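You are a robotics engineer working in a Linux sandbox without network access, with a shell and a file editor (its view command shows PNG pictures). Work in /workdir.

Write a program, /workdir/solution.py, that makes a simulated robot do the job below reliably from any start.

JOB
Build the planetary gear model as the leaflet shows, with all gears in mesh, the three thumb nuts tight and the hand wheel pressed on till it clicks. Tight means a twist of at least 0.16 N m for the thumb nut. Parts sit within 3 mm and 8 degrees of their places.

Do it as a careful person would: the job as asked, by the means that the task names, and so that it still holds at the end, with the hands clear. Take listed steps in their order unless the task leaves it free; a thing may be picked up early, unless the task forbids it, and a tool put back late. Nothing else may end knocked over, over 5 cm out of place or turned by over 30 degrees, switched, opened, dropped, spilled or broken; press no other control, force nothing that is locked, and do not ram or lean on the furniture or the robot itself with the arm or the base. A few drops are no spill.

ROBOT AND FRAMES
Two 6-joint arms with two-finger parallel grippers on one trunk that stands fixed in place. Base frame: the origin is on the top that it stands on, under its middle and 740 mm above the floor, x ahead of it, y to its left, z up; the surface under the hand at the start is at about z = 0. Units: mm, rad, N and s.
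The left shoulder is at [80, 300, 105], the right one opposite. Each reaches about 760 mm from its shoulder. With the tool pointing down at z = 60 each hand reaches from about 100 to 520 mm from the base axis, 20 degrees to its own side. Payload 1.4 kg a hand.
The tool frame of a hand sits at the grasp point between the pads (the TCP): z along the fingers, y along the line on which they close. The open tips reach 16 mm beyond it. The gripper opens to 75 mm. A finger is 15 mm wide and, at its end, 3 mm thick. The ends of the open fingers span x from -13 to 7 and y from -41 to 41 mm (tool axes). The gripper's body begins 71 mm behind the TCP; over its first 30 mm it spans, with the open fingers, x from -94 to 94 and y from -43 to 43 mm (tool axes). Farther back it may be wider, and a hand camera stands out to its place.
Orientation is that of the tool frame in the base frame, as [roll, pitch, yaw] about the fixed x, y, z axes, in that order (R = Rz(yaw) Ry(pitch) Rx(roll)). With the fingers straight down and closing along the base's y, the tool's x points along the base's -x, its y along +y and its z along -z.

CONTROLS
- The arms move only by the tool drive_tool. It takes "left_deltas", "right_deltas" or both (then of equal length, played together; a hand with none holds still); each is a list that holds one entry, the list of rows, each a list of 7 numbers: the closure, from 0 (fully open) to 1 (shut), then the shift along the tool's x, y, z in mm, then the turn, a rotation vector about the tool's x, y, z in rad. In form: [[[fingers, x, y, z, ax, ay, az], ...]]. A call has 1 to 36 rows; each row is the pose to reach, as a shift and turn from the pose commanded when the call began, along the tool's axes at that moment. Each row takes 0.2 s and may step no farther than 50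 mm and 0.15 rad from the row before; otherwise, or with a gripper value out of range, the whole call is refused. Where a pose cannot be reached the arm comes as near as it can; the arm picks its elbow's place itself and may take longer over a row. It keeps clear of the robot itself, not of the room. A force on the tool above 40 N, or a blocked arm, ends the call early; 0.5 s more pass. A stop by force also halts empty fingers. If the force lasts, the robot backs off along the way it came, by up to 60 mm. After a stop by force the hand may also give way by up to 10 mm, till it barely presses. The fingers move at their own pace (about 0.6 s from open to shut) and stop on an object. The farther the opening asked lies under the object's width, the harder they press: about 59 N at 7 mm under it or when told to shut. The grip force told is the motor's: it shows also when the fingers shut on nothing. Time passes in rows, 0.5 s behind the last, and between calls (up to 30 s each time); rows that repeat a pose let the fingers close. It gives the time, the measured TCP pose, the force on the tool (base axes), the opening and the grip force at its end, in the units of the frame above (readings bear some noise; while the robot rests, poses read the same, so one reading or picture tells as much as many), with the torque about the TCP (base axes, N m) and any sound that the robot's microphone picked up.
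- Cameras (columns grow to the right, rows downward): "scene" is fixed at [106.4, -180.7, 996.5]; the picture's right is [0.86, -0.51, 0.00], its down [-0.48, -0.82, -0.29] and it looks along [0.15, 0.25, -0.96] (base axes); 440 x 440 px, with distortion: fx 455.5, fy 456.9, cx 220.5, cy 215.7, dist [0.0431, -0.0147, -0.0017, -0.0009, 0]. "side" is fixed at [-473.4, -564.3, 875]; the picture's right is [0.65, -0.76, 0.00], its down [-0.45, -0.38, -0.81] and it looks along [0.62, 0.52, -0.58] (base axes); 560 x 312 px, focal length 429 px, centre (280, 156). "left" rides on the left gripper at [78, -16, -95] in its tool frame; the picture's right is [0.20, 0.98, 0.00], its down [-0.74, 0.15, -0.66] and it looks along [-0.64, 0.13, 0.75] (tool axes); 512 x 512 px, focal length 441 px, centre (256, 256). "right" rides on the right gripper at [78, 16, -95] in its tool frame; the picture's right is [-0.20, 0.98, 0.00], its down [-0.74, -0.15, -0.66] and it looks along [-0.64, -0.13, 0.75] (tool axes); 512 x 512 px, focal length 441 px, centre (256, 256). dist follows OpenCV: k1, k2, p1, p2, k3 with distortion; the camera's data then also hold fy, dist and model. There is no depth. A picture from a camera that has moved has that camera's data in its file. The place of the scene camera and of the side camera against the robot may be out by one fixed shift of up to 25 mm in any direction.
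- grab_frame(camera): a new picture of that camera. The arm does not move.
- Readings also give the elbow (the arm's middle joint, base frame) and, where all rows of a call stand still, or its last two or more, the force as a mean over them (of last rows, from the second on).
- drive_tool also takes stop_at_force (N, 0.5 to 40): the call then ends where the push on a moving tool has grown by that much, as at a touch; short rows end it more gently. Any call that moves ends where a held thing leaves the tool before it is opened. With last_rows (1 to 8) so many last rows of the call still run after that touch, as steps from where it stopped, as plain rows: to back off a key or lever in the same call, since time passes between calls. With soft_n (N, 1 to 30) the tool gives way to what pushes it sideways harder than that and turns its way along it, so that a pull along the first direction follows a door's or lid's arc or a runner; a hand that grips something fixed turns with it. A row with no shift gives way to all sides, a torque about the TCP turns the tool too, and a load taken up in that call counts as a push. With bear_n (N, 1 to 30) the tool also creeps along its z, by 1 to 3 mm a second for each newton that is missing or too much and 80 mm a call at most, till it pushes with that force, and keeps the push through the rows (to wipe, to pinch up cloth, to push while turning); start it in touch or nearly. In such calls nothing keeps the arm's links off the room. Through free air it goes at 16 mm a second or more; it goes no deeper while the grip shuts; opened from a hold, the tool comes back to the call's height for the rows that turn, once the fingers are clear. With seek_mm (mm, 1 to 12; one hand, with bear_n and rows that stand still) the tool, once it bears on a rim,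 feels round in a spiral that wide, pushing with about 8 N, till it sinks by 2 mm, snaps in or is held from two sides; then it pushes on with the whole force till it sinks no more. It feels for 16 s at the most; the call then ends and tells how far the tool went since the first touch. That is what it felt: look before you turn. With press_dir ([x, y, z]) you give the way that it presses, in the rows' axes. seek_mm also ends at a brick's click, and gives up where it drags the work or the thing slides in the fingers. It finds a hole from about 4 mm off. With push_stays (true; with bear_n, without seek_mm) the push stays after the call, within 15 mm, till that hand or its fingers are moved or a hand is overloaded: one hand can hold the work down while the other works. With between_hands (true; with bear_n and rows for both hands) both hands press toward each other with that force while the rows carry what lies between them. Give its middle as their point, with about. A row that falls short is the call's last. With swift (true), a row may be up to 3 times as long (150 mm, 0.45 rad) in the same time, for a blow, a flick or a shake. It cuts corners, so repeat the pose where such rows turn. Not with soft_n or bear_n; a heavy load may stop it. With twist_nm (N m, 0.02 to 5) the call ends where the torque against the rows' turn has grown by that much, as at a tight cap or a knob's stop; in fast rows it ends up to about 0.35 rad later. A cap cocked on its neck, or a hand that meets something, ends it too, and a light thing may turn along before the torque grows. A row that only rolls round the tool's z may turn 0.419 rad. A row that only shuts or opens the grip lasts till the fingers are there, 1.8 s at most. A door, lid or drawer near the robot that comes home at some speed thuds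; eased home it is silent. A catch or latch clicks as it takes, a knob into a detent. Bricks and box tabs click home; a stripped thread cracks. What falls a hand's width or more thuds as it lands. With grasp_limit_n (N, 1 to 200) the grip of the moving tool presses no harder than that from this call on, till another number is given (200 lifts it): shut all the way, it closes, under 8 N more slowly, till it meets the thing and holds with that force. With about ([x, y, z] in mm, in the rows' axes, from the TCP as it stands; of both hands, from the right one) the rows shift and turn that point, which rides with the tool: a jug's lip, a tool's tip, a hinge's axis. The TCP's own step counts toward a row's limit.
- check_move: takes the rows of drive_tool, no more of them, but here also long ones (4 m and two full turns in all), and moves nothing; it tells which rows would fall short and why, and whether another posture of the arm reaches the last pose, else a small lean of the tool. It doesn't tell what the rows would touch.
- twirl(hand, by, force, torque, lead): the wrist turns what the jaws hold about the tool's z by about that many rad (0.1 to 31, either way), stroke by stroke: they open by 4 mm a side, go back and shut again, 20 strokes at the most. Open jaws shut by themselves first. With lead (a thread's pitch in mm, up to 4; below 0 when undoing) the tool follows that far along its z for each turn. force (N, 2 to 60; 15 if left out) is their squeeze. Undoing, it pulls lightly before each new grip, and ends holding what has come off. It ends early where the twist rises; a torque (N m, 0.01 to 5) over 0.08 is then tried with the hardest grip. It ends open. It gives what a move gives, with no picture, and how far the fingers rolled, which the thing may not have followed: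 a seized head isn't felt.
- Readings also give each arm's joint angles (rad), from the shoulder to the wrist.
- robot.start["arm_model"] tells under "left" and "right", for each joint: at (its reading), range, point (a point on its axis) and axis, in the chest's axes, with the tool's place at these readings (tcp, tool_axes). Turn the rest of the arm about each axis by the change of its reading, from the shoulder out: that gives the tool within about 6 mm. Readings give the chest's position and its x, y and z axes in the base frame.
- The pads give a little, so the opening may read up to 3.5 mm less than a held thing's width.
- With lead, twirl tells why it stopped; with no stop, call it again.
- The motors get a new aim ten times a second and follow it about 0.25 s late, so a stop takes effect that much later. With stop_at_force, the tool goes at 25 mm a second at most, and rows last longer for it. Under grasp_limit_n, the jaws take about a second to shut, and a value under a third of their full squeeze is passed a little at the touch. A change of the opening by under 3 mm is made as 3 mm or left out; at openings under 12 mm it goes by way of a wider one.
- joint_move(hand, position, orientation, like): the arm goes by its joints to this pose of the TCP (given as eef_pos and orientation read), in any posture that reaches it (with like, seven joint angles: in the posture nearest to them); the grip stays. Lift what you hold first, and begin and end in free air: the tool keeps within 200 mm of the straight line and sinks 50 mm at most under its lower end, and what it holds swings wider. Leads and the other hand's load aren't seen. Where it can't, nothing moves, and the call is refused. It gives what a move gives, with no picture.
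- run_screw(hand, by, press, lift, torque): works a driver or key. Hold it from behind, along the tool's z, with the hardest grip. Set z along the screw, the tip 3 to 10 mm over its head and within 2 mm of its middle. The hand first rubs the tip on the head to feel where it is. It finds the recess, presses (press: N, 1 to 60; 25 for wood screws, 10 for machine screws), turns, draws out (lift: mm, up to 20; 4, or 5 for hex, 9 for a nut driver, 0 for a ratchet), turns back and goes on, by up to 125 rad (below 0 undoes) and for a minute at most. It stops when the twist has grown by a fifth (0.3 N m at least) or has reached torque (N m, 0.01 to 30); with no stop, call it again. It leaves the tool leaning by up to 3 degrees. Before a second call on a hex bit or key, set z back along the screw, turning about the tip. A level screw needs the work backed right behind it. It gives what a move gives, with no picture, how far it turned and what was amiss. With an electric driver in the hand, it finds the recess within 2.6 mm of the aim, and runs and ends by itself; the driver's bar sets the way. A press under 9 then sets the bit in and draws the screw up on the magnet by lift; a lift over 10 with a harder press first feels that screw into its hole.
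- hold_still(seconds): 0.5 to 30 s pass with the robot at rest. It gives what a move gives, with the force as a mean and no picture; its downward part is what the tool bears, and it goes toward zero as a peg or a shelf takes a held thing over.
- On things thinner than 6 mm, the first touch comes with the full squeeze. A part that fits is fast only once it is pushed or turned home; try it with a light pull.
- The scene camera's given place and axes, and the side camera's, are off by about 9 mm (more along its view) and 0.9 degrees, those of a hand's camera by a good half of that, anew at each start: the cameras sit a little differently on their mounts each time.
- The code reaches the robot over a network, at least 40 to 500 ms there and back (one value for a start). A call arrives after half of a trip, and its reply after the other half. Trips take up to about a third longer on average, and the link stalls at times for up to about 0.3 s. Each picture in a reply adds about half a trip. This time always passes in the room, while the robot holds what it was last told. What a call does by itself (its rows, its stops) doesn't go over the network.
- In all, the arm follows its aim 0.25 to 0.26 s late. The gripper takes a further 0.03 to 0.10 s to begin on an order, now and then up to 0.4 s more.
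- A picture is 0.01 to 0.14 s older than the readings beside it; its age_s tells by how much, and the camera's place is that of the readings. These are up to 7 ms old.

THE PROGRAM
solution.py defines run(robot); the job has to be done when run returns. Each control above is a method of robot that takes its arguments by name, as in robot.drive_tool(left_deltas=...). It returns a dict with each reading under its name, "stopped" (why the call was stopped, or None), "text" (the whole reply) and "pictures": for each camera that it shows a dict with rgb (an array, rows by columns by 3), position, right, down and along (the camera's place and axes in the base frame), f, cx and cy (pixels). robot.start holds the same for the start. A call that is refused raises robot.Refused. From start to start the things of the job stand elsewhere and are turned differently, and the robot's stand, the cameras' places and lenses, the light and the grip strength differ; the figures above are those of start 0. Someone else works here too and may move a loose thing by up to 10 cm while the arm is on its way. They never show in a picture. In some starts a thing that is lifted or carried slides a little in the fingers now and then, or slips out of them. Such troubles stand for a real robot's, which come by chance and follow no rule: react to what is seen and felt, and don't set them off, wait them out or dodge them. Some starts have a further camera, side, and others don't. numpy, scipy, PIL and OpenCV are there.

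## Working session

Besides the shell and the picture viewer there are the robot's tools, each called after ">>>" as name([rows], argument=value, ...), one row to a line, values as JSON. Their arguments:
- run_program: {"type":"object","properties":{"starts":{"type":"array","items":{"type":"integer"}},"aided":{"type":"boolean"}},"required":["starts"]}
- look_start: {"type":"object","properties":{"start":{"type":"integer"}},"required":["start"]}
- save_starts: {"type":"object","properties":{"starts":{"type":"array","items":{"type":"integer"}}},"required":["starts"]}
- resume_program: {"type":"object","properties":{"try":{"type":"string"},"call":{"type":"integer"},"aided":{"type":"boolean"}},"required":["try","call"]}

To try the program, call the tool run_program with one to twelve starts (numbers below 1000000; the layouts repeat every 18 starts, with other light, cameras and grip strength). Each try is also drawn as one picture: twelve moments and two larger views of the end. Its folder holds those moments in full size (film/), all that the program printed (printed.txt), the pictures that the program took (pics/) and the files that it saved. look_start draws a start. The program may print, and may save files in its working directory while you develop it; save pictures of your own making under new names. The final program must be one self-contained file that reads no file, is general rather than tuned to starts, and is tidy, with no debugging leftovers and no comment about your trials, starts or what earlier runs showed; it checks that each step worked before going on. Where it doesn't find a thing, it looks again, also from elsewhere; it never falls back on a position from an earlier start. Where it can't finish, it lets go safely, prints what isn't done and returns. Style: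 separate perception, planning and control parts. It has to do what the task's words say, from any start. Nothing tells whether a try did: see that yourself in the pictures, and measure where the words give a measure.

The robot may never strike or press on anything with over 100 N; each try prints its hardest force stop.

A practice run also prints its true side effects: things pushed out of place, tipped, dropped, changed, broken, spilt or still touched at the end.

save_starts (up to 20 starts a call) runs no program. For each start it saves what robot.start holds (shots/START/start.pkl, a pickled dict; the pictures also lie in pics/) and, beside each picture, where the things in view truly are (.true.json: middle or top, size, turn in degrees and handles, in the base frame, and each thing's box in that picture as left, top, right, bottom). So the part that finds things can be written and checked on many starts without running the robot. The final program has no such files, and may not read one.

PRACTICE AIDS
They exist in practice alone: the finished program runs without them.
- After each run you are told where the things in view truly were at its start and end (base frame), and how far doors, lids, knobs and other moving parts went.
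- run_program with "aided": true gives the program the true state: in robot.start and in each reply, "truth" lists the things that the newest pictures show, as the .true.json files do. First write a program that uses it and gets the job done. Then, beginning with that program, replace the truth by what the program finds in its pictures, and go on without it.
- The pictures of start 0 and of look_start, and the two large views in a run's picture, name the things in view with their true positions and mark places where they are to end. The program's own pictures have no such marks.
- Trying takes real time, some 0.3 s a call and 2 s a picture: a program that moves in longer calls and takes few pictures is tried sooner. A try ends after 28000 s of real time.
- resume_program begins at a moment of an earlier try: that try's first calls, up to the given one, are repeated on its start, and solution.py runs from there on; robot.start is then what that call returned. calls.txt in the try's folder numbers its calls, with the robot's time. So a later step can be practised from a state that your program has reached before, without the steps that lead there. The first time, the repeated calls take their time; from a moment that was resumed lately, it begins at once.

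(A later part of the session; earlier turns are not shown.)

>>> run_program(starts=[72,73,75,76,78,79,80,81,84,86])

```text
start 72: the program ran to its end; ended at 1687 s after 1084 calls; force stops 1, the hardest at 41 N; side effects: none; picture: runs/039_start72/film.png
truly, at the start (base frame, mm): slate gear base middle [330.0, 148.0, 38.0], turned -83.0 degrees; gear spacer middle [280.0, -5.0, 10.0], turned -90.0 degrees; gear spacer middle [280.0, -65.0, 10.0], turned -90.0 degrees; gear spacer middle [280.0, -125.0, 10.0], turned -90.0 degrees; gear spacer middle [280.0, -185.0, 10.0], turned -90.0 degrees; planet bearing middle [338.0, -5.0, 18.0], turned -90.0 degrees; planet gear middle [293.0, 529.0, 10.0], turned -148.0 degrees; pillar sleeve middle [396.0, -5.0, 15.0], turned -90.0 degrees; planet bearing middle [338.0, -65.0, 18.0], turned -90.0 degrees; planet gear middle [292.0, 421.0, 12.0], turned -90.0 degrees; pillar sleeve middle [396.0, -65.0, 15.0], turned -90.0 degrees; planet bearing middle [338.0, -125.0, 18.0], turned -90.0 degrees; planet gear middle [292.0, 349.0, 12.0], turned -90.0 degrees; pillar sleeve middle [396.0, -125.0, 15.0], turned -90.0 degrees; sun gear middle [220.0, 368.0, 26.0], turned -123.0 degrees; ring gear middle [420.0, 443.0, 16.0], turned -90.0 degrees
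truly, at the end (base frame, mm): slate gear base middle [330.0, 149.0, 38.0], turned -83.0 degrees; gear spacer middle [330.0, 149.0, 29.0], turned -21.0 degrees; gear spacer middle [365.0, 153.0, 29.0], turned -6.0 degrees; gear spacer middle [308.0, 177.0, 29.0], turned 25.0 degrees; gear spacer middle [316.0, 116.0, 29.0], turned -65.0 degrees; planet bearing middle [365.0, 153.0, 36.0], turned -36.0 degrees; planet gear middle [316.0, 115.0, 39.0], turned -97.0 degrees; pillar sleeve middle [366.0, 153.0, 49.0], turned 173.0 degrees; planet bearing middle [308.0, 177.0, 36.0], turned 25.0 degrees; planet gear middle [308.0, 177.0, 39.0], turned -160.0 degrees; pillar sleeve middle [308.0, 177.0, 49.0], turned 69.0 degrees; planet bearing middle [316.0, 115.0, 36.0], turned -65.0 degrees; planet gear middle [365.0, 153.0, 39.0], turned -97.0 degrees; pillar sleeve middle [316.0, 115.0, 49.0], turned -51.0 degrees; sun gear middle [330.0, 149.0, 56.0], turned -142.0 degrees; ring gear middle [331.0, 149.0, 35.0], turned -153.0 degrees
left: 0 [] troubles 2 t=1687 cpu=121 real=4845 mem=323

start 73: the program ran to its end; ended at 4002 s after 2429 calls; force stops 0; side effects: none; picture: runs/039_start73/film.png
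truly, at the start (base frame, mm): slate gear base middle [321.0, 35.0, 38.0], turned -86.0 degrees; gear spacer middle [280.0, -105.0, 10.0], turned -90.0 degrees; gear spacer middle [280.0, -165.0, 10.0], turned -90.0 degrees; gear spacer middle [280.0, -225.0, 10.0], turned -90.0 degrees; gear spacer middle [203.0, -327.0, 4.0], turned 108.0 degrees; planet bearing middle [338.0, -105.0, 18.0], turned -90.0 degrees; planet gear middle [292.0, 393.0, 12.0], turned -90.0 degrees; pillar sleeve middle [396.0, -105.0, 15.0], turned -90.0 degrees; planet bearing middle [338.0, -165.0, 18.0], turned -90.0 degrees; planet gear middle [292.0, 321.0, 12.0], turned -90.0 degrees; pillar sleeve middle [396.0, -165.0, 15.0], turned -90.0 degrees; planet bearing middle [338.0, -225.0, 18.0], turned -90.0 degrees; planet gear middle [341.0, 237.0, 12.0], turned 166.0 degrees; pillar sleeve middle [396.0, -225.0, 15.0], turned -90.0 degrees; sun gear middle [137.0, 191.0, 23.0], turned 41.0 degrees; ring gear middle [420.0, 343.0, 16.0], turned -90.0 degrees
truly, at the end (base frame, mm): slate gear base middle [322.0, 35.0, 38.0], turned -86.0 degrees; gear spacer middle [301.0, 65.0, 29.0], turned 19.0 degrees; gear spacer middle [358.0, 37.0, 29.0], turned -86.0 degrees; gear spacer middle [322.0, 35.0, 29.0], turned -25.0 degrees; gear spacer middle [306.0, 3.0, 29.0], turned 142.0 degrees; planet bearing middle [306.0, 2.0, 36.0], turned -56.0 degrees; planet gear middle [306.0, 3.0, 39.0], turned 106.0 degrees; pillar sleeve middle [308.0, -52.0, 10.0], turned -163.0 degrees; planet bearing middle [302.0, 65.0, 36.0], turned -41.0 degrees; planet gear middle [301.0, 65.0, 39.0], turned -132.0 degrees; planet bearing middle [358.0, 37.0, 36.0], turned -41.0 degrees; planet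 gear middle [357.0, 37.0, 39.0], turned 167.0 degrees; pillar sleeve middle [358.0, 38.0, 49.0], turned -56.0 degrees; sun gear middle [322.0, 35.0, 56.0], turned 65.0 degrees; ring gear middle [321.0, 35.0, 35.0], turned -157.0 degrees; gear bridge middle [426.0, 207.0, 23.0], turned -90.0 degrees
left: 6 ['sleeve on post 3'] troubles 9 t=4002 cpu=511 real=4006 mem=313

start 75: the program ran to its end; ended at 1396 s after 875 calls; force stops 0; side effects: none; picture: runs/039_start75/film.png
truly, at the start (base frame, mm): slate gear base middle [315.0, 44.0, 38.0], turned -80.0 degrees; gear spacer middle [280.0, -105.0, 10.0], turned -90.0 degrees; gear spacer middle [280.0, -165.0, 10.0], turned -90.0 degrees; gear spacer middle [280.0, -225.0, 10.0], turned -90.0 degrees; gear spacer middle [255.0, -327.0, 10.0], turned -40.0 degrees; planet bearing middle [338.0, -105.0, 18.0], turned -90.0 degrees; planet gear middle [292.0, 393.0, 12.0], turned -90.0 degrees; pillar sleeve middle [396.0, -105.0, 15.0], turned -90.0 degrees; planet bearing middle [338.0, -165.0, 18.0], turned -90.0 degrees; planet gear middle [292.0, 321.0, 12.0], turned -90.0 degrees; pillar sleeve middle [396.0, -165.0, 15.0], turned -90.0 degrees; planet bearing middle [338.0, -225.0, 18.0], turned -90.0 degrees; planet gear middle [369.0, 234.0, 12.0], turned -106.0 degrees; pillar sleeve middle [396.0, -225.0, 15.0], turned -90.0 degrees; sun gear middle [197.0, 223.0, 23.0], turned 90.0 degrees; ring gear middle [420.0, 343.0, 16.0], turned -90.0 degrees
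truly, at the end (base frame, mm): slate gear base middle [315.0, 45.0, 38.0], turned -80.0 degrees; gear spacer middle [350.0, 51.0, 29.0], turned -19.0 degrees; gear spacer middle [302.0, 11.0, 29.0], turned -170.0 degrees; gear spacer middle [292.0, 73.0, 29.0], turned -50.0 degrees; gear spacer middle [315.0, 45.0, 29.0], turned 60.0 degrees; planet bearing middle [302.0, 11.0, 36.0], turned -170.0 degrees; planet gear middle [302.0, 11.0, 39.0], turned -155.0 degrees; pillar sleeve middle [302.0, 11.0, 49.0], turned 159.0 degrees; planet bearing middle [292.0, 73.0, 36.0], turned -50.0 degrees; planet gear middle [350.0, 51.0, 39.0], turned -67.0 degrees; pillar sleeve middle [350.0, 51.0, 49.0], turned -32.0 degrees; planet bearing middle [350.0, 51.0, 36.0], turned -35.0 degrees; planet gear middle [291.0, 73.0, 39.0], turned -155.0 degrees; pillar sleeve middle [292.0, 73.0, 49.0], turned -49.0 degrees; sun gear middle [314.0, 45.0, 56.0], turned 70.0 degrees; ring gear middle [314.0, 44.0, 35.0], turned -130.0 degrees
left: 0 [] troubles 0 t=1396 cpu=104 real=4385 mem=323

start 76: the program ran to its end; ended at 1357 s after 841 calls; force stops 0; side effects: none; picture: runs/039_start76/film.png
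truly, at the start (base frame, mm): slate gear base middle [314.0, 42.0, 38.0], turned -85.0 degrees; gear spacer middle [369.0, -339.0, 4.0], turned -24.0 degrees; gear spacer middle [280.0, -165.0, 10.0], turned -90.0 degrees; gear spacer middle [280.0, -225.0, 10.0], turned -90.0 degrees; gear spacer middle [283.0, -341.0, 4.0], turned -131.0 degrees; planet bearing middle [338.0, -105.0, 18.0], turned -90.0 degrees; planet gear middle [292.0, 393.0, 12.0], turned -90.0 degrees; pillar sleeve middle [396.0, -105.0, 15.0], turned -90.0 degrees; planet bearing middle [338.0, -165.0, 18.0], turned -90.0 degrees; planet gear middle [292.0, 321.0, 12.0], turned -90.0 degrees; pillar sleeve middle [396.0, -165.0, 15.0], turned -90.0 degrees; planet bearing middle [338.0, -225.0, 18.0], turned -90.0 degrees; planet gear middle [292.0, 249.0, 12.0], turned -90.0 degrees; pillar sleeve middle [396.0, -225.0, 15.0], turned -90.0 degrees; sun gear middle [156.0, 243.0, 23.0], turned 20.0 degrees; ring gear middle [420.0, 343.0, 16.0], turned -90.0 degrees
truly, at the end (base frame, mm): slate gear base middle [314.0, 42.0, 38.0], turned -85.0 degrees; gear spacer middle [299.0, 10.0, 29.0], turned 42.0 degrees; gear spacer middle [350.0, 46.0, 29.0], turned -85.0 degrees; gear spacer middle [314.0, 43.0, 29.0], turned -25.0 degrees; gear spacer middle [294.0, 72.0, 29.0], turned -5.0 degrees; planet bearing middle [299.0, 10.0, 36.0], turned -161.0 degrees; planet gear middle [299.0, 10.0, 39.0], turned -160.0 degrees; pillar sleeve middle [299.0, 10.0, 49.0], turned 170.0 degrees; planet bearing middle [294.0, 72.0, 36.0], turned -54.0 degrees; planet gear middle [294.0, 72.0, 39.0], turned -129.0 degrees; pillar sleeve middle [351.0, 45.0, 49.0], turned -55.0 degrees; planet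 bearing middle [350.0, 46.0, 36.0], turned -40.0 degrees; planet gear middle [350.0, 46.0, 39.0], turned -40.0 degrees; pillar sleeve middle [294.0, 72.0, 49.0], turned -40.0 degrees; sun gear middle [314.0, 42.0, 56.0], turned -116.0 degrees; ring gear middle [314.0, 43.0, 35.0], turned -135.0 degrees
left: 0 [] troubles 0 t=1357 cpu=101 real=4342 mem=298

start 78: the program ran to its end; ended at 1036 s after 785 calls; force stops 0; side effects: none; picture: runs/039_start78/film.png
truly, at the start (base frame, mm): slate gear base middle [320.0, 42.0, 38.0], turned -91.0 degrees; gear spacer middle [280.0, -105.0, 10.0], turned -90.0 degrees; gear spacer middle [280.0, -165.0, 10.0], turned -90.0 degrees; gear spacer middle [280.0, -225.0, 10.0], turned -90.0 degrees; gear spacer middle [205.0, -337.0, 4.0], turned -47.0 degrees; planet bearing middle [338.0, -105.0, 18.0], turned -90.0 degrees; planet gear middle [292.0, 393.0, 12.0], turned -90.0 degrees; pillar sleeve middle [396.0, -105.0, 15.0], turned -90.0 degrees; planet bearing middle [338.0, -165.0, 18.0], turned -90.0 degrees; planet gear middle [292.0, 321.0, 12.0], turned -90.0 degrees; pillar sleeve middle [396.0, -165.0, 15.0], turned -90.0 degrees; planet bearing middle [338.0, -225.0, 18.0], turned -90.0 degrees; planet gear middle [292.0, 249.0, 12.0], turned -90.0 degrees; pillar sleeve middle [396.0, -225.0, 15.0], turned -90.0 degrees; sun gear middle [197.0, 293.0, 23.0], turned -19.0 degrees; ring gear middle [420.0, 343.0, 16.0], turned -90.0 degrees
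truly, at the end (base frame, mm): slate gear base middle [320.0, 42.0, 38.0], turned -91.0 degrees; gear spacer middle [356.0, 41.0, 29.0], turned -63.0 degrees; gear spacer middle [303.0, 73.0, 29.0], turned -121.0 degrees; gear spacer middle [320.0, 42.0, 29.0], turned -32.0 degrees; gear spacer middle [302.0, 11.0, 29.0], turned 30.0 degrees; planet bearing middle [302.0, 11.0, 36.0], turned -95.0 degrees; planet gear middle [302.0, 11.0, 39.0], turned 75.0 degrees; pillar sleeve middle [302.0, 73.0, 49.0], turned -64.0 degrees; planet bearing middle [303.0, 73.0, 36.0], turned -46.0 degrees; planet gear middle [303.0, 73.0, 39.0], turned -136.0 degrees; pillar sleeve middle [356.0, 42.0, 49.0], turned -60.0 degrees; planet bearing middle [356.0, 41.0, 36.0], turned -46.0 degrees; planet gear middle [356.0, 42.0, 39.0], turned -106.0 degrees; pillar sleeve middle [188.0, -178.0, 9.0], turned 163.0 degrees; sun gear middle [320.0, 42.0, 56.0], turned -1.0 degrees; ring gear middle [321.0, 41.0, 35.0], turned -141.0 degrees
left: 6 ['sleeve on post 3'] troubles 11 t=1036 cpu=109 real=1463 mem=397

start 79: the program ran to its end; ended at 1388 s after 923 calls; force stops 0; side effects: none; picture: runs/039_start79/film.png
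truly, at the start (base frame, mm): slate gear base middle [261.0, 139.0, 38.0], turned -89.0 degrees; gear spacer middle [286.0, -227.0, 10.0], turned 63.0 degrees; gear spacer middle [230.0, -65.0, 10.0], turned -90.0 degrees; gear spacer middle [230.0, -125.0, 10.0], turned -90.0 degrees; gear spacer middle [242.0, -227.0, 10.0], turned -168.0 degrees; planet bearing middle [288.0, -5.0, 18.0], turned -90.0 degrees; planet gear middle [244.0, 492.0, 12.0], turned -89.0 degrees; pillar sleeve middle [346.0, -5.0, 15.0], turned -90.0 degrees; planet bearing middle [288.0, -65.0, 18.0], turned -90.0 degrees; planet gear middle [244.0, 420.0, 12.0], turned -89.0 degrees; pillar sleeve middle [346.0, -65.0, 15.0], turned -90.0 degrees; planet bearing middle [288.0, -125.0, 18.0], turned -90.0 degrees; planet gear middle [245.0, 348.0, 12.0], turned -89.0 degrees; pillar sleeve middle [346.0, -125.0, 15.0], turned -90.0 degrees; sun gear middle [245.0, 276.0, 29.0], turned -89.0 degrees; ring gear middle [372.0, 443.0, 16.0], turned -89.0 degrees
truly, at the end (base frame, mm): slate gear base middle [261.0, 140.0, 38.0], turned -89.0 degrees; gear spacer middle [242.0, 172.0, 29.0], turned 155.0 degrees; planet gear middle [243.0, 109.0, 39.0], turned 74.0 degrees; pillar sleeve middle [297.0, 141.0, 49.0], turned -45.0 degrees; planet gear middle [242.0, 172.0, 39.0], turned -139.0 degrees; pillar sleeve middle [243.0, 171.0, 49.0], turned -165.0 degrees; planet bearing middle [243.0, 109.0, 36.0], turned -60.0 degrees; planet gear middle [296.0, 141.0, 39.0], turned -77.0 degrees; pillar sleeve middle [243.0, 109.0, 49.0], turned -40.0 degrees; sun gear middle [261.0, 140.0, 56.0], turned -146.0 degrees; ring gear middle [261.0, 141.0, 35.0], turned -140.0 degrees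; gear bridge middle [256.0, 132.0, 61.0], turned 151.0 degrees; thumb nut middle [297.0, 141.0, 72.0], turned 5.0 degrees; thumb nut middle [242.0, 171.0, 72.0], turned -105.0 degrees; thumb nut middle [243.0, 109.0, 72.0], turned -60.0 degrees; hand wheel middle [261.0, 140.0, 88.0], turned -60.0 degrees
left: 0 [] troubles 0 t=1388 cpu=102 real=4430 mem=267

start 80: the program ran to its end; ended at 1801 s after 1021 calls; force stops 0; side effects: none; picture: runs/039_start80/film.png
truly, at the start (base frame, mm): slate gear base middle [333.0, -54.0, 38.0], turned -81.0 degrees; gear spacer middle [280.0, -205.0, 10.0], turned -90.0 degrees; gear spacer middle [280.0, -265.0, 10.0], turned -90.0 degrees; gear spacer middle [280.0, -325.0, 10.0], turned -90.0 degrees; gear spacer middle [193.0, -377.0, 4.0], turned -37.0 degrees; planet bearing middle [338.0, -205.0, 18.0], turned -90.0 degrees; planet gear middle [292.0, 293.0, 12.0], turned -90.0 degrees; pillar sleeve middle [396.0, -205.0, 15.0], turned -90.0 degrees; planet bearing middle [338.0, -265.0, 18.0], turned -90.0 degrees; planet gear middle [292.0, 221.0, 12.0], turned -90.0 degrees; pillar sleeve middle [396.0, -265.0, 15.0], turned -90.0 degrees; planet bearing middle [338.0, -325.0, 18.0], turned -90.0 degrees; planet gear middle [292.0, 149.0, 12.0], turned -90.0 degrees; pillar sleeve middle [396.0, -325.0, 15.0], turned -90.0 degrees; sun gear middle [129.0, 120.0, 23.0], turned -84.0 degrees; ring gear middle [420.0, 243.0, 16.0], turned -90.0 degrees
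truly, at the end (base frame, mm): slate gear base middle [333.0, -54.0, 38.0], turned -81.0 degrees; gear spacer middle [320.0, -88.0, 29.0], turned -21.0 degrees; gear spacer middle [310.0, -26.0, 29.0], turned 9.0 degrees; gear spacer middle [369.0, -48.0, 29.0], turned -126.0 degrees; gear spacer middle [333.0, -54.0, 29.0], turned 47.0 degrees; planet bearing middle [320.0, -88.0, 36.0], turned -50.0 degrees; planet gear middle [320.0, -87.0, 39.0], turned 112.0 degrees; pillar sleeve middle [320.0, -88.0, 49.0], turned -66.0 degrees; planet bearing middle [311.0, -26.0, 36.0], turned -6.0 degrees; planet gear middle [369.0, -47.0, 39.0], turned -65.0 degrees; pillar sleeve middle [369.0, -48.0, 49.0], turned -141.0 degrees; planet bearing middle [369.0, -48.0, 36.0], turned -126.0 degrees; planet gear middle [311.0, -26.0, 39.0], turned -96.0 degrees; pillar sleeve middle [310.0, -26.0, 49.0], turned -111.0 degrees; sun gear middle [333.0, -53.0, 56.0], turned -140.0 degrees; ring gear middle [333.0, -53.0, 35.0], turned -151.0 degrees
left: 0 [] troubles 0 t=1801 cpu=137 real=4683 mem=320

start 81: the program ran to its end; ended at 1678 s after 1026 calls; force stops 0; side effects: none; picture: runs/039_start81/film.png
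truly, at the start (base frame, mm): slate gear base middle [330.0, 145.0, 38.0], turned -89.0 degrees; gear spacer middle [280.0, -5.0, 10.0], turned -90.0 degrees; gear spacer middle [280.0, -65.0, 10.0], turned -90.0 degrees; gear spacer middle [280.0, -125.0, 10.0], turned -90.0 degrees; gear spacer middle [171.0, -177.0, 4.0], turned -13.0 degrees; planet bearing middle [338.0, -5.0, 18.0], turned -90.0 degrees; planet gear middle [296.0, 493.0, 12.0], turned -90.0 degrees; pillar sleeve middle [396.0, -5.0, 15.0], turned -90.0 degrees; planet bearing middle [338.0, -65.0, 18.0], turned -90.0 degrees; planet gear middle [370.0, 336.0, 12.0], turned -123.0 degrees; pillar sleeve middle [396.0, -65.0, 15.0], turned -90.0 degrees; planet bearing middle [338.0, -125.0, 18.0], turned -90.0 degrees; planet gear middle [295.0, 349.0, 12.0], turned -90.0 degrees; pillar sleeve middle [396.0, -125.0, 15.0], turned -90.0 degrees; sun gear middle [184.0, 424.0, 23.0], turned -34.0 degrees; ring gear middle [424.0, 442.0, 16.0], turned -90.0 degrees
truly, at the end (base frame, mm): slate gear base middle [330.0, 145.0, 38.0], turned -89.0 degrees; gear spacer middle [330.0, 146.0, 29.0], turned -28.0 degrees; gear spacer middle [366.0, 146.0, 29.0], turned -28.0 degrees; gear spacer middle [311.0, 176.0, 29.0], turned 17.0 degrees; gear spacer middle [313.0, 114.0, 29.0], turned -42.0 degrees; planet bearing middle [366.0, 146.0, 36.0], turned -28.0 degrees; planet gear middle [313.0, 114.0, 39.0], turned -163.0 degrees; pillar sleeve middle [366.0, 146.0, 49.0], turned 35.0 degrees; planet bearing middle [311.0, 176.0, 36.0], turned 32.0 degrees; planet gear middle [311.0, 176.0, 39.0], turned 163.0 degrees; pillar sleeve middle [311.0, 176.0, 49.0], turned 63.0 degrees; planet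 bearing middle [313.0, 114.0, 36.0], turned -73.0 degrees; planet gear middle [366.0, 146.0, 39.0], turned -74.0 degrees; pillar sleeve middle [313.0, 114.0, 49.0], turned -43.0 degrees; sun gear middle [330.0, 146.0, 56.0], turned -177.0 degrees; ring gear middle [331.0, 146.0, 35.0], turned -159.0 degrees
left: 0 [] troubles 1 t=1678 cpu=109 real=4526 mem=439

start 84: the program ran to its end; ended at 744 s after 677 calls; force stops 1, the hardest at 59 N; side effects: none; picture: runs/039_start84/film.png
truly, at the start (base frame, mm): slate gear base middle [286.0, 198.0, 38.0], turned -97.0 degrees; gear spacer middle [428.0, -185.0, 8.0], turned 100.0 degrees; gear spacer middle [230.0, -15.0, 10.0], turned -90.0 degrees; gear spacer middle [230.0, -75.0, 10.0], turned -90.0 degrees; gear spacer middle [48.0, -154.0, 4.0], turned 31.0 degrees; planet bearing middle [288.0, 45.0, 18.0], turned -90.0 degrees; planet gear middle [262.0, 572.0, 12.0], turned 4.0 degrees; pillar sleeve middle [252.0, -187.0, 9.0], turned -85.0 degrees; planet bearing middle [288.0, -15.0, 18.0], turned -90.0 degrees; planet gear middle [242.0, 471.0, 12.0], turned -90.0 degrees; pillar sleeve middle [346.0, -15.0, 15.0], turned -90.0 degrees; planet bearing middle [288.0, -75.0, 18.0], turned -90.0 degrees; planet gear middle [242.0, 399.0, 12.0], turned -90.0 degrees; pillar sleeve middle [346.0, -75.0, 15.0], turned -90.0 degrees; sun gear middle [159.0, 388.0, 23.0], turned -138.0 degrees; ring gear middle [427.0, 499.0, 16.0], turned -86.0 degrees
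truly, at the end (base frame, mm): slate gear base middle [286.0, 199.0, 38.0], turned -97.0 degrees; gear spacer middle [272.0, 231.0, 29.0], turned -150.0 degrees; gear spacer middle [286.0, 199.0, 29.0], turned -8.0 degrees; gear spacer middle [322.0, 194.0, 29.0], turned -22.0 degrees; gear spacer middle [48.0, -154.0, 4.0], turned 31.0 degrees; planet bearing middle [288.0, 45.0, 18.0], turned -90.0 degrees; planet gear middle [262.0, 572.0, 12.0], turned 4.0 degrees; pillar sleeve middle [252.0, -187.0, 9.0], turned -85.0 degrees; planet bearing middle [288.0, -15.0, 18.0], turned -90.0 degrees; planet gear middle [242.0, 471.0, 12.0], turned -90.0 degrees; pillar sleeve middle [346.0, -15.0, 15.0], turned -90.0 degrees; planet bearing middle [288.0, -75.0, 18.0], turned -90.0 degrees; planet gear middle [242.0, 399.0, 12.0], turned -90.0 degrees; pillar sleeve middle [346.0, -75.0, 15.0], turned -90.0 degrees; sun gear middle [159.0, 388.0, 23.0], turned -138.0 degrees; ring gear middle [427.0, 499.0, 16.0], turned -86.0 degrees
left: 17 ['spacer on post 3'] troubles 12 t=744 cpu=129 real=984 mem=347

start 86: the program ran to its end; ended at 2975 s after 1875 calls; force stops 6, the hardest at 51 N; side effects: none; picture: runs/039_start86/film.png
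truly, at the start (base frame, mm): slate gear base middle [312.0, -53.0, 38.0], turned -91.0 degrees; gear spacer middle [277.0, -212.0, 10.0], turned -87.0 degrees; gear spacer middle [280.0, -272.0, 10.0], turned -87.0 degrees; gear spacer middle [284.0, -332.0, 10.0], turned -87.0 degrees; gear spacer middle [287.0, -392.0, 10.0], turned -87.0 degrees; planet bearing middle [335.0, -209.0, 18.0], turned -87.0 degrees; planet gear middle [296.0, 324.0, 11.0], turned -118.0 degrees; pillar sleeve middle [393.0, -206.0, 15.0], turned -87.0 degrees; planet bearing middle [338.0, -269.0, 18.0], turned -87.0 degrees; planet gear middle [292.0, 221.0, 12.0], turned -90.0 degrees; pillar sleeve middle [396.0, -265.0, 15.0], turned -87.0 degrees; planet bearing middle [342.0, -329.0, 18.0], turned -87.0 degrees; planet gear middle [347.0, 130.0, 12.0], turned -153.0 degrees; pillar sleeve middle [400.0, -325.0, 15.0], turned -87.0 degrees; sun gear middle [127.0, 160.0, 23.0], turned -74.0 degrees; ring gear middle [420.0, 243.0, 16.0], turned -90.0 degrees
truly, at the end (base frame, mm): slate gear base middle [314.0, -55.0, 38.0], turned -93.0 degrees; gear spacer middle [294.0, -85.0, 29.0], turned -30.0 degrees; gear spacer middle [350.0, -57.0, 29.0], turned 0.0 degrees; gear spacer middle [298.0, -23.0, 29.0], turned 1.0 degrees; gear spacer middle [314.0, -55.0, 29.0], turned -43.0 degrees; planet bearing middle [294.0, -85.0, 37.0], turned -45.0 degrees; planet gear middle [292.0, 328.0, 10.0], turned -124.0 degrees; pillar sleeve middle [393.0, -206.0, 15.0], turned -87.0 degrees; planet bearing middle [350.0, -57.0, 36.0], turned 15.0 degrees; planet gear middle [350.0, -57.0, 39.0], turned -78.0 degrees; pillar sleeve middle [396.0, -266.0, 15.0], turned -87.0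 degrees; planet bearing middle [298.0, -23.0, 36.0], turned 1.0 degrees; planet gear middle [298.0, -23.0, 39.0], turned 131.0 degrees; pillar sleeve middle [400.0, -325.0, 15.0], turned -87.0 degrees; sun gear middle [314.0, -55.0, 56.0], turned -123.0 degrees; ring gear middle [420.0, 243.0, 16.0], turned -90.0 degrees
left: 10 ['planet gear on post 3'] troubles 10 t=2975 cpu=397 real=2943 mem=313
```

```bash
cd /workdir; cat > lg.sh <<'E'
#!/bin/bash
grep -v '  move\|\] look\|  grip\|  press\| held\|mounted\|  turn \|confirm\|  ->' runs/$1/log.txt | cut -c1-${2:-200}
E
chmod +x lg.sh; ./lg.sh 039_start78 | grep -A70 'sleeve on post 3' | head -70
```

```text
[605] ===== sleeve on post 3  t=843 cpu=96 real=1295 mem=397
[605] take right sleeve(402,-230,6.1 t0|4.13/22) cost 3.0  tilt 0.00
[616] TROUBLE ('the sleeve has slipped from the fingers', array([359.14, -72.67, 117.37])) <- build advance bring mount travel follow note
sleeve on post 3: the sleeve has slipped from the fingers
[616] ##### recover sleeve on post 3 [359.14 -72.67 117.37] t=861 cpu=96 real=1309 mem=397
[623]  ONPIN sleeve None 0.15 seen 0.50
[625]  ONPIN sleeve None 0.21 seen 0.52
[627]  ONPIN sleeve None 0.15 seen 0.57
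[627] search (array([359.14, -72.67, 117.37]), (0.0, 0.8, -0.8)) ['sleeve']
[642] ##### recovered bridge(427,202,19.9 t0|4.75/17) hand wh(426,-292,5.8 t0|4.38/16) sleeve(373,-122,12.1 t90|0.97/8) thumb n(463,-171,5.6 t0|3.83/22) thumb n(462,-231,5.6 t0|3.69/21) thumb n(489,-3
[642] ===== sleeve on post 3  t=904 cpu=102 real=1345 mem=397
[642] take right sleeve(373,-122,12.1 t90|0.97/8) cost 12.8 RELAY [ 198.65 -175.56   19.08] tilt 0.68
[652] set_down [ 198.65 -175.56   19.08] 12.788685513548458
[654] !! drive_tool None ['right hand out of reach, approached as far as the arm can']
[657] !! drive_tool None ['right hand out of reach, approached as far as the arm can']
[660] !! drive_tool None ['right hand out of reach, approached as far as the arm can']
[660] TROUBLE ('the right hand was stopped on its way: out of reach',) <- build advance bring set_down travel
sleeve on post 3: the right hand was stopped on its way: out of reach
[660] ##### recover sleeve on post 3 None t=936 cpu=103 real=1375 mem=397
[665] set_down [ 198.64 -175.6    19.08] 3.4212934000040813
[667] !! drive_tool None ['right hand out of reach, approached as far as the arm can']
[670] !! drive_tool None ['right hand out of reach, approached as far as the arm can']
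[673] !! drive_tool None ['right hand out of reach, approached as far as the arm can']
[673] TROUBLE ('the right hand was stopped on its way: out of reach',) <- build recover set_down travel
sleeve on post 3: the right hand was stopped on its way: out of reach
[673] ##### recover sleeve on post 3 None t=952 cpu=103 real=1394 mem=397
[678] set_down [ 198.64 -175.6    19.08] 3.4212650955130193
[685] !! drive_tool None ['right hand out of reach, approached as far as the arm can']
[686] search (array([ 197.93, -174.74,   17.79]),) ['sleeve']
[688] !! drive_tool None ['right hand out of reach, approached as far as the arm can']
[691] !! drive_tool None ['right hand out of reach, approached as far as the arm can']
[694] !! drive_tool None ['right hand out of reach, approached as far as the arm can']
[697] !! drive_tool None ['right hand out of reach, approached as far as the arm can']
[700] !! drive_tool None ['right hand out of reach, approached as far as the arm can']
[703] !! drive_tool None ['right hand out of reach, approached as far as the arm can']
[706] !! drive_tool None ['right hand out of reach, approached as far as the arm can']
[709] !! drive_tool None ['right hand out of reach, approached as far as the arm can']
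[712] !! drive_tool None ['right hand out of reach, approached as far as the arm can']
[717] !! drive_tool None ['right hand out of reach, approached as far as the arm can']
[719] !! drive_tool None ['right hand out of reach, approached as far as the arm can']
[721] !! drive_tool None ['right hand out of reach, approached as far as the arm can']
[721] TROUBLE ('the right hand was stopped on its way: out of reach',) <- build recover check_pin nearest call park travel
sleeve on post 3: the right hand was stopped on its way: out of reach
[721] ##### recover sleeve on post 3 None t=988 cpu=108 real=1432 mem=397
[724] !! drive_tool None ['right hand out of reach, approached as far as the arm can']
[728] !! drive_tool None ['right hand out of reach, approached as far as the arm can']
[730] !! drive_tool None ['right hand out of reach, approached as far as the arm can']
[732] !! drive_tool None ['right hand out of reach, approached as far as the arm can']
[732] TROUBLE ('the right hand was stopped on its way: out of reach',) <- build recover check_pin nearest call park travel
sleeve on post 3: the right hand was stopped on its way: out of reach
[732] ##### recover sleeve on post 3 None t=996 cpu=108 real=1437 mem=397
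[735] !! drive_tool None ['right hand out of reach, approached as far as the arm can']
[739] !! drive_tool None ['right hand out of reach, approached as far as the arm can']
[741] !! drive_tool None ['right hand out of reach, approached as far as the arm can']
[743] !! drive_tool None ['right hand out of reach, approached as far as the arm can']
[743] TROUBLE ('the right hand was stopped on its way: out of reach',) <- build recover check_pin nearest call park travel
sleeve on post 3: the right hand was stopped on its way: out of reach
[743] ##### recover sleeve on post 3 None t=1004 cpu=108 real=1443 mem=397
[746] !! drive_tool None ['right hand out of reach, approached as far as the arm can']
[750] !! drive_tool None ['right hand out of reach, approached as far as the arm can']
[752] !! drive_tool None ['right hand out of reach, approached as far as the arm can']
[754] !! drive_tool None ['right hand out of reach, approached as far as the arm can']
[754] TROUBLE ('the right hand was stopped on its way: out of reach',) <- build recover check_pin nearest call park travel
sleeve on post 3: the right hand was stopped on its way: out of reach
[754] ##### recover sleeve on post 3 None t=1012 cpu=109 real=1448 mem=397
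[757] !! drive_tool None ['right hand out of reach, approached as far as the arm can']
[761] !! drive_tool None ['right hand out of reach, approached as far as the arm can']
[763] !! drive_tool None ['right hand out of reach, approached as far as the arm can']
[765] !! drive_tool None ['right hand out of reach, approached as far as the arm can']
[765] TROUBLE ('the right hand was stopped on its way: out of reach',) <- build recover check_pin nearest call park travel
```

```bash
cd /workdir; ./lg.sh 039_start84 | grep -A60 '===== spacer on post 2' | head -75
```

```text
[303] ===== spacer on post 2  t=295 cpu=67 real=542 mem=258
[337] take right spacer(34,-150,0.2 t0|0.68/4) cost 5.7 RELAY [126.   2.   0.] tilt 0.00
[343] !! drive_tool stopped in row 3 (right hand): the force on the tool passed its limit at 59 N (the readings are from after the stop) (hand on the robot's body); the commanded pose is now the measu
[343] TROUBLE ("the right hand was stopped: stopped in row 3 (right hand): the force on the tool passed its limit at 59 N (the readings are from after the stop) (hand on the robot's body); the command
spacer on post 2: the right hand was stopped: stopped in row 3 (right hand): the force on the tool passed its limit at 59 N (the readings are from after the stop) (hand on the robot's body); the comma
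[343] ##### recover spacer on post 2 None t=309 cpu=68 real=556 mem=258
[352]  ONPIN spacer None 0.10 seen 0.70
[354]  ONPIN spacer None 0.07 seen 0.71
[356]  ONPIN spacer None 0.12 seen 0.69
[356] search (None, (0.0,)) ['spacer']
[380] ##### recovered bearing(274,46,13.9 t0|2.88/18) bearing(273,-73,14.1 t0|2.52/15) bearing(273,-14,14.1 t0|2.24/15) bridge(354,357,19.7 t0|3.47/12) hand wh(354,-135,6.0 t0|2.15/11) planet (230,400
[380] ===== spacer on post 2  t=368 cpu=75 real=618 mem=267
[380] take left spacer(273,200,25.2 t1|0.39/2) cost 1.9  tilt 0.01
[382] TROUBLE ('the spacer is not where it was seen', array([272.84, 199.58,  25.15])) <- build advance bring take
spacer on post 2: the spacer is not where it was seen
[382] ##### recover spacer on post 2 [272.84 199.58  25.15] t=370 cpu=76 real=621 mem=267
[389]  ONPIN spacer None 0.09 seen 0.71
[391]  ONPIN spacer None 0.06 seen 0.69
[393]  ONPIN spacer None 0.09 seen 0.69
[393] search (array([272.84, 199.58,  25.15]), (0.0,)) ['spacer']
[469] ##### recovered bearing(274,46,14.0 t0|5.64/29) bearing(273,-74,14.1 t0|2.62/18) bearing(273,-14,14.1 t0|3.11/21) bridge(354,357,19.8 t0|6.90/23) hand wh(354,-136,6.0 t0|2.42/12) planet (230,400
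[469] ===== spacer on post 2  t=502 cpu=104 real=762 mem=347
[469] take right spacer(411,-182,5.0 t30|1.65/11) cost 7.5 RELAY [126.   2.   0.] tilt 0.12
[479] set_down [126.   2.   0.] 7.535145456797764
[502] take left spacer(124,2,0.0 t0|1.00/1) cost 1.9  tilt 0.00
[516] TEXT drive_tool ['heard: thud'] ['stopped', 'text', 'time', "left joints allow a turn about the tool's z of", 'heard', 'hardest press of base, trunk or arm so far', 'stops so far', 'stopped in r
[516] TROUBLE ('the spacer has slipped from the fingers', array([201.67,  68.2 , 109.49])) <- build advance bring mount travel follow note
spacer on post 2: the spacer has slipped from the fingers
[516] ##### recover spacer on post 2 [201.67  68.2  109.49] t=544 cpu=105 real=802 mem=347
[520] search (array([201.67,  68.2 , 109.49]), (0.0,)) ['spacer']
[572] ##### recovered bearing(273,46,13.9 t0|8.43/41) bearing(272,-74,14.2 t0|4.44/30) bearing(273,-14,14.1 t0|5.38/33) bridge(354,357,19.7 t0|7.18/24) hand wh(354,-136,5.9 t0|3.08/15) planet (231,400
[572] ===== spacer on post 2  t=627 cpu=120 real=884 mem=347
[588] take left spacer(162,6,0.2 t0|2.87/11) cost 2.3  tilt 0.00
[612]  ONPIN spacer z 0.14 (seat 0) 0.79 seen 0.70
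[612] ===== spacer on post 2 placed z 0.14 t=670 cpu=121 real=925 mem=347
[612] ===== spacer on post 3  t=670 cpu=121 real=925 mem=347
[612] TROUBLE ('no spacer is within reach',) <- build advance bring choose
spacer on post 3: no spacer is within reach
[612] ##### recover spacer on post 3 None t=670 cpu=121 real=925 mem=347
[619] search (None, (0.0,)) []
[619] ##### recovered bearing(273,46,13.9 t0|8.43/41) bearing(272,-74,14.2 t0|4.44/30) bearing(273,-14,14.1 t0|5.38/33) bridge(354,357,19.7 t0|7.18/24) hand wh(354,-136,5.9 t0|3.08/15) planet (231,400
[619] ===== spacer on post 3  t=677 cpu=121 real=930 mem=347
[619] TROUBLE ('no spacer is within reach',) <- build advance bring choose
spacer on post 3: no spacer is within reach
[619] ##### recover spacer on post 3 None t=677 cpu=122 real=931 mem=347
[625] search (None, (0.0,)) []
[625] ##### recovered bearing(273,46,13.9 t0|8.43/41) bearing(272,-74,14.2 t0|4.44/30) bearing(273,-14,14.1 t0|5.38/33) bridge(354,357,19.7 t0|7.18/24) hand wh(354,-136,5.9 t0|3.08/15) planet (231,400
[625] ===== spacer on post 3  t=682 cpu=122 real=935 mem=347
[625] TROUBLE ('no spacer is within reach',) <- build advance bring choose
spacer on post 3: no spacer is within reach
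[625] ##### recover spacer on post 3 None t=682 cpu=122 real=935 mem=347
[631]  ONPIN spacer None 0.14 seen 0.69
[633]  ONPIN spacer None 0.13 seen 0.71
[635]  ONPIN spacer None 0.06 seen 0.69
[635] search (None, (0.0,)) ['spacer']
[644] ##### recovered bearing(273,46,13.9 t0|8.99/44) bearing(272,-73,14.2 t0|4.44/30) bearing(272,-14,14.1 t0|5.63/35) bridge(353,358,19.7 t0|7.49/25) hand wh(353,-135,5.9 t0|3.08/15) planet (229,401
[644] ===== spacer on post 3  t=712 cpu=127 real=961 mem=347
[644] TROUBLE ('no spacer is within reach',) <- build advance bring choose
spacer on post 3: no spacer is within reach
[644] ##### recover spacer on post 3 None t=712 cpu=127 real=961 mem=347
[650] search (None, (0.0,)) []
[650] ##### recovered bearing(273,46,13.9 t0|8.99/44) bearing(272,-73,14.2 t0|4.44/30) bearing(272,-14,14.1 t0|5.63/35) bridge(353,358,19.7 t0|7.49/25) hand wh(353,-135,5.9 t0|3.08/15) planet (229,401
[650] ===== spacer on post 3  t=719 cpu=127 real=965 mem=347
[650] TROUBLE ('no spacer is within reach',) <- build advance bring choose
spacer on post 3: no spacer is within reach
[650] ##### recover spacer on post 3 None t=719 cpu=127 real=965 mem=347
[656] search (None, (0.0,)) []
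[656] ##### recovered bearing(273,46,13.9 t0|8.99/44) bearing(272,-73,14.2 t0|4.44/30) bearing(272,-14,14.1 t0|5.63/35) bridge(353,358,19.7 t0|7.49/25) hand wh(353,-135,5.9 t0|3.08/15) planet (229,401
[656] ===== spacer on post 3  t=724 cpu=128 real=970 mem=347
[656] TROUBLE ('no spacer is within reach',) <- build advance bring choose
spacer on post 3: no spacer is within reach
[656] ##### recover spacer on post 3 None t=724 cpu=128 real=970 mem=347
[662] search (None, (0.0,)) []
[662] ##### recovered bearing(273,46,13.9 t0|8.99/44) bearing(272,-73,14.2 t0|4.44/30) bearing(272,-14,14.1 t0|5.63/35) bridge(353,358,19.7 t0|7.49/25) hand wh(353,-135,5.9 t0|3.08/15) planet (229,401
[662] ===== spacer on post 3  t=729 cpu=128 real=973 mem=347
```

```bash
cd /workdir; ./lg.sh 039_start86 170 | grep -v '#####\|search\|ONPIN.*None' | grep -A60 '===== bearing on post 3' | head -75
```

```text
[242] ===== bearing on post 3  t=384 cpu=67 real=683 mem=260
[242] take right bearing(341,-208,13.9 t0|2.27/11) cost 1.4  tilt 0.00
[262]  ONPIN bearing z 8.15 (seat 8) 0.75 seen 0.84
[262] ===== bearing on post 3 placed z 8.15 t=416 cpu=68 real=737 mem=260
[262] ===== sun gear  t=416 cpu=68 real=737 mem=260
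[271] take left sun gea(134,161,-0.1 t0|0.60/5) cost 2.3  tilt 0.20
[292]  ONPIN sun gear z 7.25 (seat 8) 0.62 seen 0.92
[292] ===== sun gear placed z 7.25 t=446 cpu=70 real=776 mem=260
[292] ===== planet gear on post 1  t=446 cpu=70 real=777 mem=260
[292] take left planet (300,222,6.1 t0|1.87/6) cost 2.8  tilt 0.40
[327]  ONPIN planet gear z 7.55 (seat 8) 0.72 seen 0.58
[327] ===== planet gear on post 1 placed z 7.55 t=493 cpu=73 real=841 mem=313
[327] ===== planet gear on post 2  t=493 cpu=73 real=841 mem=313
[327] take left planet (354,131,5.9 t0|2.33/10) cost 1.8  tilt 0.20
[329] TROUBLE ('the planet gear is not where it was seen', array([354.47, 130.96,   5.93])) <- build advance bring take
planet gear on post 2: the planet gear is not where it was seen
[339] ===== planet gear on post 2  t=508 cpu=74 real=855 mem=313
[339] take left planet (322,179,6.1 t0|0.92/3) cost 1.7  tilt 0.20
[366]  ONPIN planet gear z 7.73 (seat 8) 0.64 seen 0.85
[366] ===== planet gear on post 2 placed z 7.73 t=546 cpu=76 real=909 mem=313
[366] ===== planet gear on post 3  t=546 cpu=76 real=909 mem=313
[366] take left planet (304,323,5.8 t15|1.82/6) cost 10.4 RELAY [180.   2.   0.] tilt 0.44
[378] !! drive_tool stopped in row 1 (left hand): the force on the tool passed its limit at 40 N (the readings are from after the stop); the commanded pose is now the mea
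[378] TEXT drive_tool ['stops so far: 1, the hardest at 40 N', 'stopped in row 1 (left hand): the force on the tool passed its limit at 40 N (the readings are from after 
[378] TROUBLE ('the fingers have not closed on the planet gear', array([303.74, 324.3 ,   5.53])) <- build advance bring take close_on
planet gear on post 3: the fingers have not closed on the planet gear
[391] ===== planet gear on post 3  t=581 cpu=79 real=941 mem=313
[391] take left planet (299,328,5.2 t13|1.19/4) cost 9.6 RELAY [180.   2.   0.] tilt 0.40
[398] !! drive_tool stopped in row 4 (left hand): the force on the tool passed its limit at 51 N (the readings are from after the stop); the commanded pose is now the mea
[398] TROUBLE ('the left hand was stopped: stopped in row 4 (left hand): the force on the tool passed its limit at 51 N (the readings are from after the stop); the comman
planet gear on post 3: the left hand was stopped: stopped in row 4 (left hand): the force on the tool passed its limit at 51 N (the readings are from after the stop); the
[544] !! drive_tool None ['right hand out of reach, approached as far as the arm can']
[544] TEXT drive_tool ["right hand out of reach, approached as far as the arm can: row 1 (row 1: the arm would meet the robot's body; short by 6.0 mm and 0.052 rad)"] ['s
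[563] !! drive_tool None ['left hand out of reach, approached as far as the arm can']
[563] TEXT drive_tool ["left hand out of reach, approached as far as the arm can: row 13 (row 13: the arm would meet the robot's body; short by 19.0 mm and 0.087 rad)"] [
[625] !! drive_tool None ['right hand out of reach, approached as far as the arm can']
[644] !! drive_tool None ['left hand out of reach, approached as far as the arm can']
[707] ===== planet gear on post 3  t=1108 cpu=142 real=1366 mem=313
[707] take left planet (300,327,5.1 t13|2.99/10) cost 9.6 RELAY [180.   2.   0.] tilt 0.40
[714] !! drive_tool stopped in row 4 (left hand): the force on the tool passed its limit at 50 N (the readings are from after the stop); the commanded pose is now the mea
[714] TROUBLE ('the left hand was stopped: stopped in row 4 (left hand): the force on the tool passed its limit at 50 N (the readings are from after the stop); the comman
planet gear on post 3: the left hand was stopped: stopped in row 4 (left hand): the force on the tool passed its limit at 50 N (the readings are from after the stop); the
[844] !! drive_tool None ['right hand out of reach, approached as far as the arm can']
[847] !! drive_tool None ['left hand out of reach, approached as far as the arm can']
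[877] ===== planet gear on post 3  t=1383 cpu=176 real=1594 mem=313
[877] take right planet (348,-75,63.3 t53|0.34/4) cost 16.0 RELAY [ 180.   -179.9     5.63] tilt 0.10
[886] !! drive_tool None ['right hand out of reach, approached as far as the arm can']
[886] TROUBLE ('the fingers have not closed on the planet gear', array([351.49, -72.33,  65.98])) <- build advance bring take close_on
planet gear on post 3: the fingers have not closed on the planet gear
[907] ===== planet gear on post 3  t=1426 cpu=181 real=1642 mem=313
[907] take right planet (355,-55,33.9 t0|0.85/4) cost 2.2  tilt 0.01
[909] TROUBLE ('the planet gear is not where it was seen', array([355.19, -54.82,  33.94])) <- build advance bring take
planet gear on post 3: the planet gear is not where it was seen
[1113] ===== planet gear on post 3  t=1739 cpu=234 real=1922 mem=313
[1113] take left planet (299,328,5.7 t13|2.92/10) cost 9.3 RELAY [186.   2.   0.] tilt 0.39
[1120] !! drive_tool stopped in row 5 (left hand): the force on the tool passed its limit at 42 N (the readings are from after the stop); the commanded pose is now the me
[1120] TROUBLE ('the left hand was stopped: stopped in row 5 (left hand): the force on the tool passed its limit at 42 N (the readings are from after the stop); the comma
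planet gear on post 3: the left hand was stopped: stopped in row 5 (left hand): the force on the tool passed its limit at 42 N (the readings are from after the stop); the
[1128] ===== planet gear on post 3  t=1763 cpu=234 real=1941 mem=313
[1128] take left planet (350,-76,61.4 t53|0.32/5) cost 22.1 RELAY [182.47 182.    10.52] tilt 0.40
[1133] TROUBLE ('the planet gear is not where it was seen', array([344.36, -75.97,  56.96])) <- build advance bring take
planet gear on post 3: the planet gear is not where it was seen
[1378] !! drive_tool None ['right hand out of reach, approached as far as the arm can']
[1391] !! drive_tool None ['left hand out of reach, approached as far as the arm can']
```

```bash
cd /workdir; ./lg.sh 039_start73 170 | grep -v '##### recovered\|search\|ONPIN.*None\|^sleeve' | grep -A60 '===== sleeve on post 1' | head -60; for s in 72 81; do echo; ./lg.sh 039_start$s 200 | grep -B2 TROUBLE; done
```

```text
[501] ===== sleeve on post 1  t=800 cpu=91 real=1208 mem=313
[501] take right sleeve(393,-229,6.2 t0|2.60/19) cost 3.3  tilt 0.20
[527]  ONPIN sleeve z 14.34 (seat 15) 0.54 seen 0.43
[527] ===== sleeve on post 1 placed z 14.34 t=844 cpu=93 real=1281 mem=313
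[527] ===== sleeve on post 2  t=844 cpu=93 real=1281 mem=313
[527] take right sleeve(393,-169,6.0 t0|3.53/22) cost 3.1  tilt 0.20
[547]  ONPIN sleeve z 14.67 (seat 15) 0.56 seen 0.55
[547] ===== sleeve on post 2 placed z 14.67 t=876 cpu=95 real=1344 mem=313
[547] ===== sleeve on post 3  t=876 cpu=95 real=1344 mem=313
[547] take right sleeve(393,-109,5.9 t0|3.53/18) cost 2.8  tilt 0.00
[565] TROUBLE ('the right hand cannot reach a pose',) <- build advance bring mount align settle move aim
[565] ##### recover sleeve on post 3 None t=901 cpu=96 real=1366 mem=313
[570] set_down [ 185.78 -178.19    0.21] 0.9517575556389013
[572] TROUBLE ('the sleeve has slipped from the fingers', array([ 194.47, -188.1 ,   56.43])) <- build recover set_down travel follow note
[572] ##### recover sleeve on post 3 [ 194.47 -188.1    56.43] t=914 cpu=96 real=1380 mem=313
[593] ===== sleeve on post 3  t=946 cpu=101 real=1408 mem=313
[601] take right sleeve(228,-225,-0.2 t0|0.30/5) cost 2.4  tilt 0.00
[614] TROUBLE ('the sleeve has slipped from the fingers', array([303.14, -29.14, 116.91])) <- build advance bring mount travel follow note
[614] ##### recover sleeve on post 3 [303.14 -29.14 116.91] t=968 cpu=102 real=1424 mem=313
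[1079] !! drive_tool stopped in row 6 (right hand): the arm was blocked; the commanded pose is now the measured one []
[1079] TEXT drive_tool ['the right forearm leant on something, up to 30 N', 'stops so far: 1'] ['stopped', 'text', 'time', "right joints allow a turn about the tool's z o
[1079] ##### recover sleeve on post 3 None t=1789 cpu=217 real=2121 mem=313
[1256] ===== sleeve on post 3  t=2100 cpu=258 real=2366 mem=313
[1278] TROUBLE ('no sleeve is within reach',) <- build advance bring choose
[1278] ##### recover sleeve on post 3 None t=2100 cpu=258 real=2372 mem=313
[1488] ===== sleeve on post 3  t=2472 cpu=307 real=2683 mem=313
[1510] TROUBLE ('no sleeve is within reach',) <- build advance bring choose
[1510] ##### recover sleeve on post 3 None t=2472 cpu=307 real=2689 mem=313
[1688] ===== sleeve on post 3  t=2796 cpu=353 real=2958 mem=313
[1688] TROUBLE ('no sleeve is to be seen',) <- build advance bring choose
[1688] ##### recover sleeve on post 3 None t=2796 cpu=353 real=2958 mem=313
[2161] ===== sleeve on post 3  t=3656 cpu=467 real=3688 mem=313
[2161] take left sleeve(238,237,7.6 t65|0.03/4) cost 8.7 RELAY [192.   2.   0.] tilt 0.54
[2163] TROUBLE ('the sleeve is not where it was seen', array([237.78, 236.92,   7.57])) <- build advance bring take
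[2163] ##### recover sleeve on post 3 [237.78 236.92   7.57] t=3661 cpu=468 real=3692 mem=313
[2358] ===== sleeve on post 3  t=3976 cpu=511 real=3984 mem=313
[2426] TROUBLE ('no sleeve is within reach',) <- build advance bring choose
[2426] TROUBLE ('the sleeve on post 3 has gone wrong too often',) <- build
[2426] STOPPED Trouble('the sleeve on post 3 has gone wrong too often')
Traceback (most recent call last):
  File "/workdir/exp.py", line 33, in run
    job.build()
    ~~~~~~~~~^^
  File "/workdir/core.py", line 2555, in build
    raise Trouble(f"the {step.name} has gone wrong too often")
core.Trouble: the sleeve on post 3 has gone wrong too often
[2429] END t=4002 cpu=511 real=4006 mem=313

[396] !! drive_tool stopped in row 4 (left hand): the force on the tool passed its limit at 41 N (the readings are from after the stop); the commanded pose is now the measured one []
[396] TEXT drive_tool ['stops so far: 1, the hardest at 41 N', 'stopped in row 4 (left hand): the force on the tool passed its limit at 41 N (the readings are from after the stop); the commanded pose 
[396] TROUBLE ('the left hand was stopped: stopped in row 4 (left hand): the force on the tool passed its limit at 41 N (the readings are from after the stop); the commanded pose is now the measured o
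--
[889] ===== thumb nut on post 3  t=1376 cpu=113 real=3401 mem=323
[889] take right thumb n(324,-227,4.4 t34|2.38/20) cost 12.7 RELAY [186.   2.   0.] tilt 0.42
[899] TROUBLE ('the fingers have not closed on the thumb nut', array([ 323.29, -226.67,    5.37])) <- build advance bring take close_on

[651] ===== thumb nut on post 1  t=965 cpu=95 real=1648 mem=439
[651] take left thumb n(452,-3,5.6 t0|1.95/18) cost 3.3  tilt 0.40
[657] TROUBLE ('the fingers do not get down round the thumb nut', array([451.32,  -3.32,   6.01])) <- build advance bring take close_on
```

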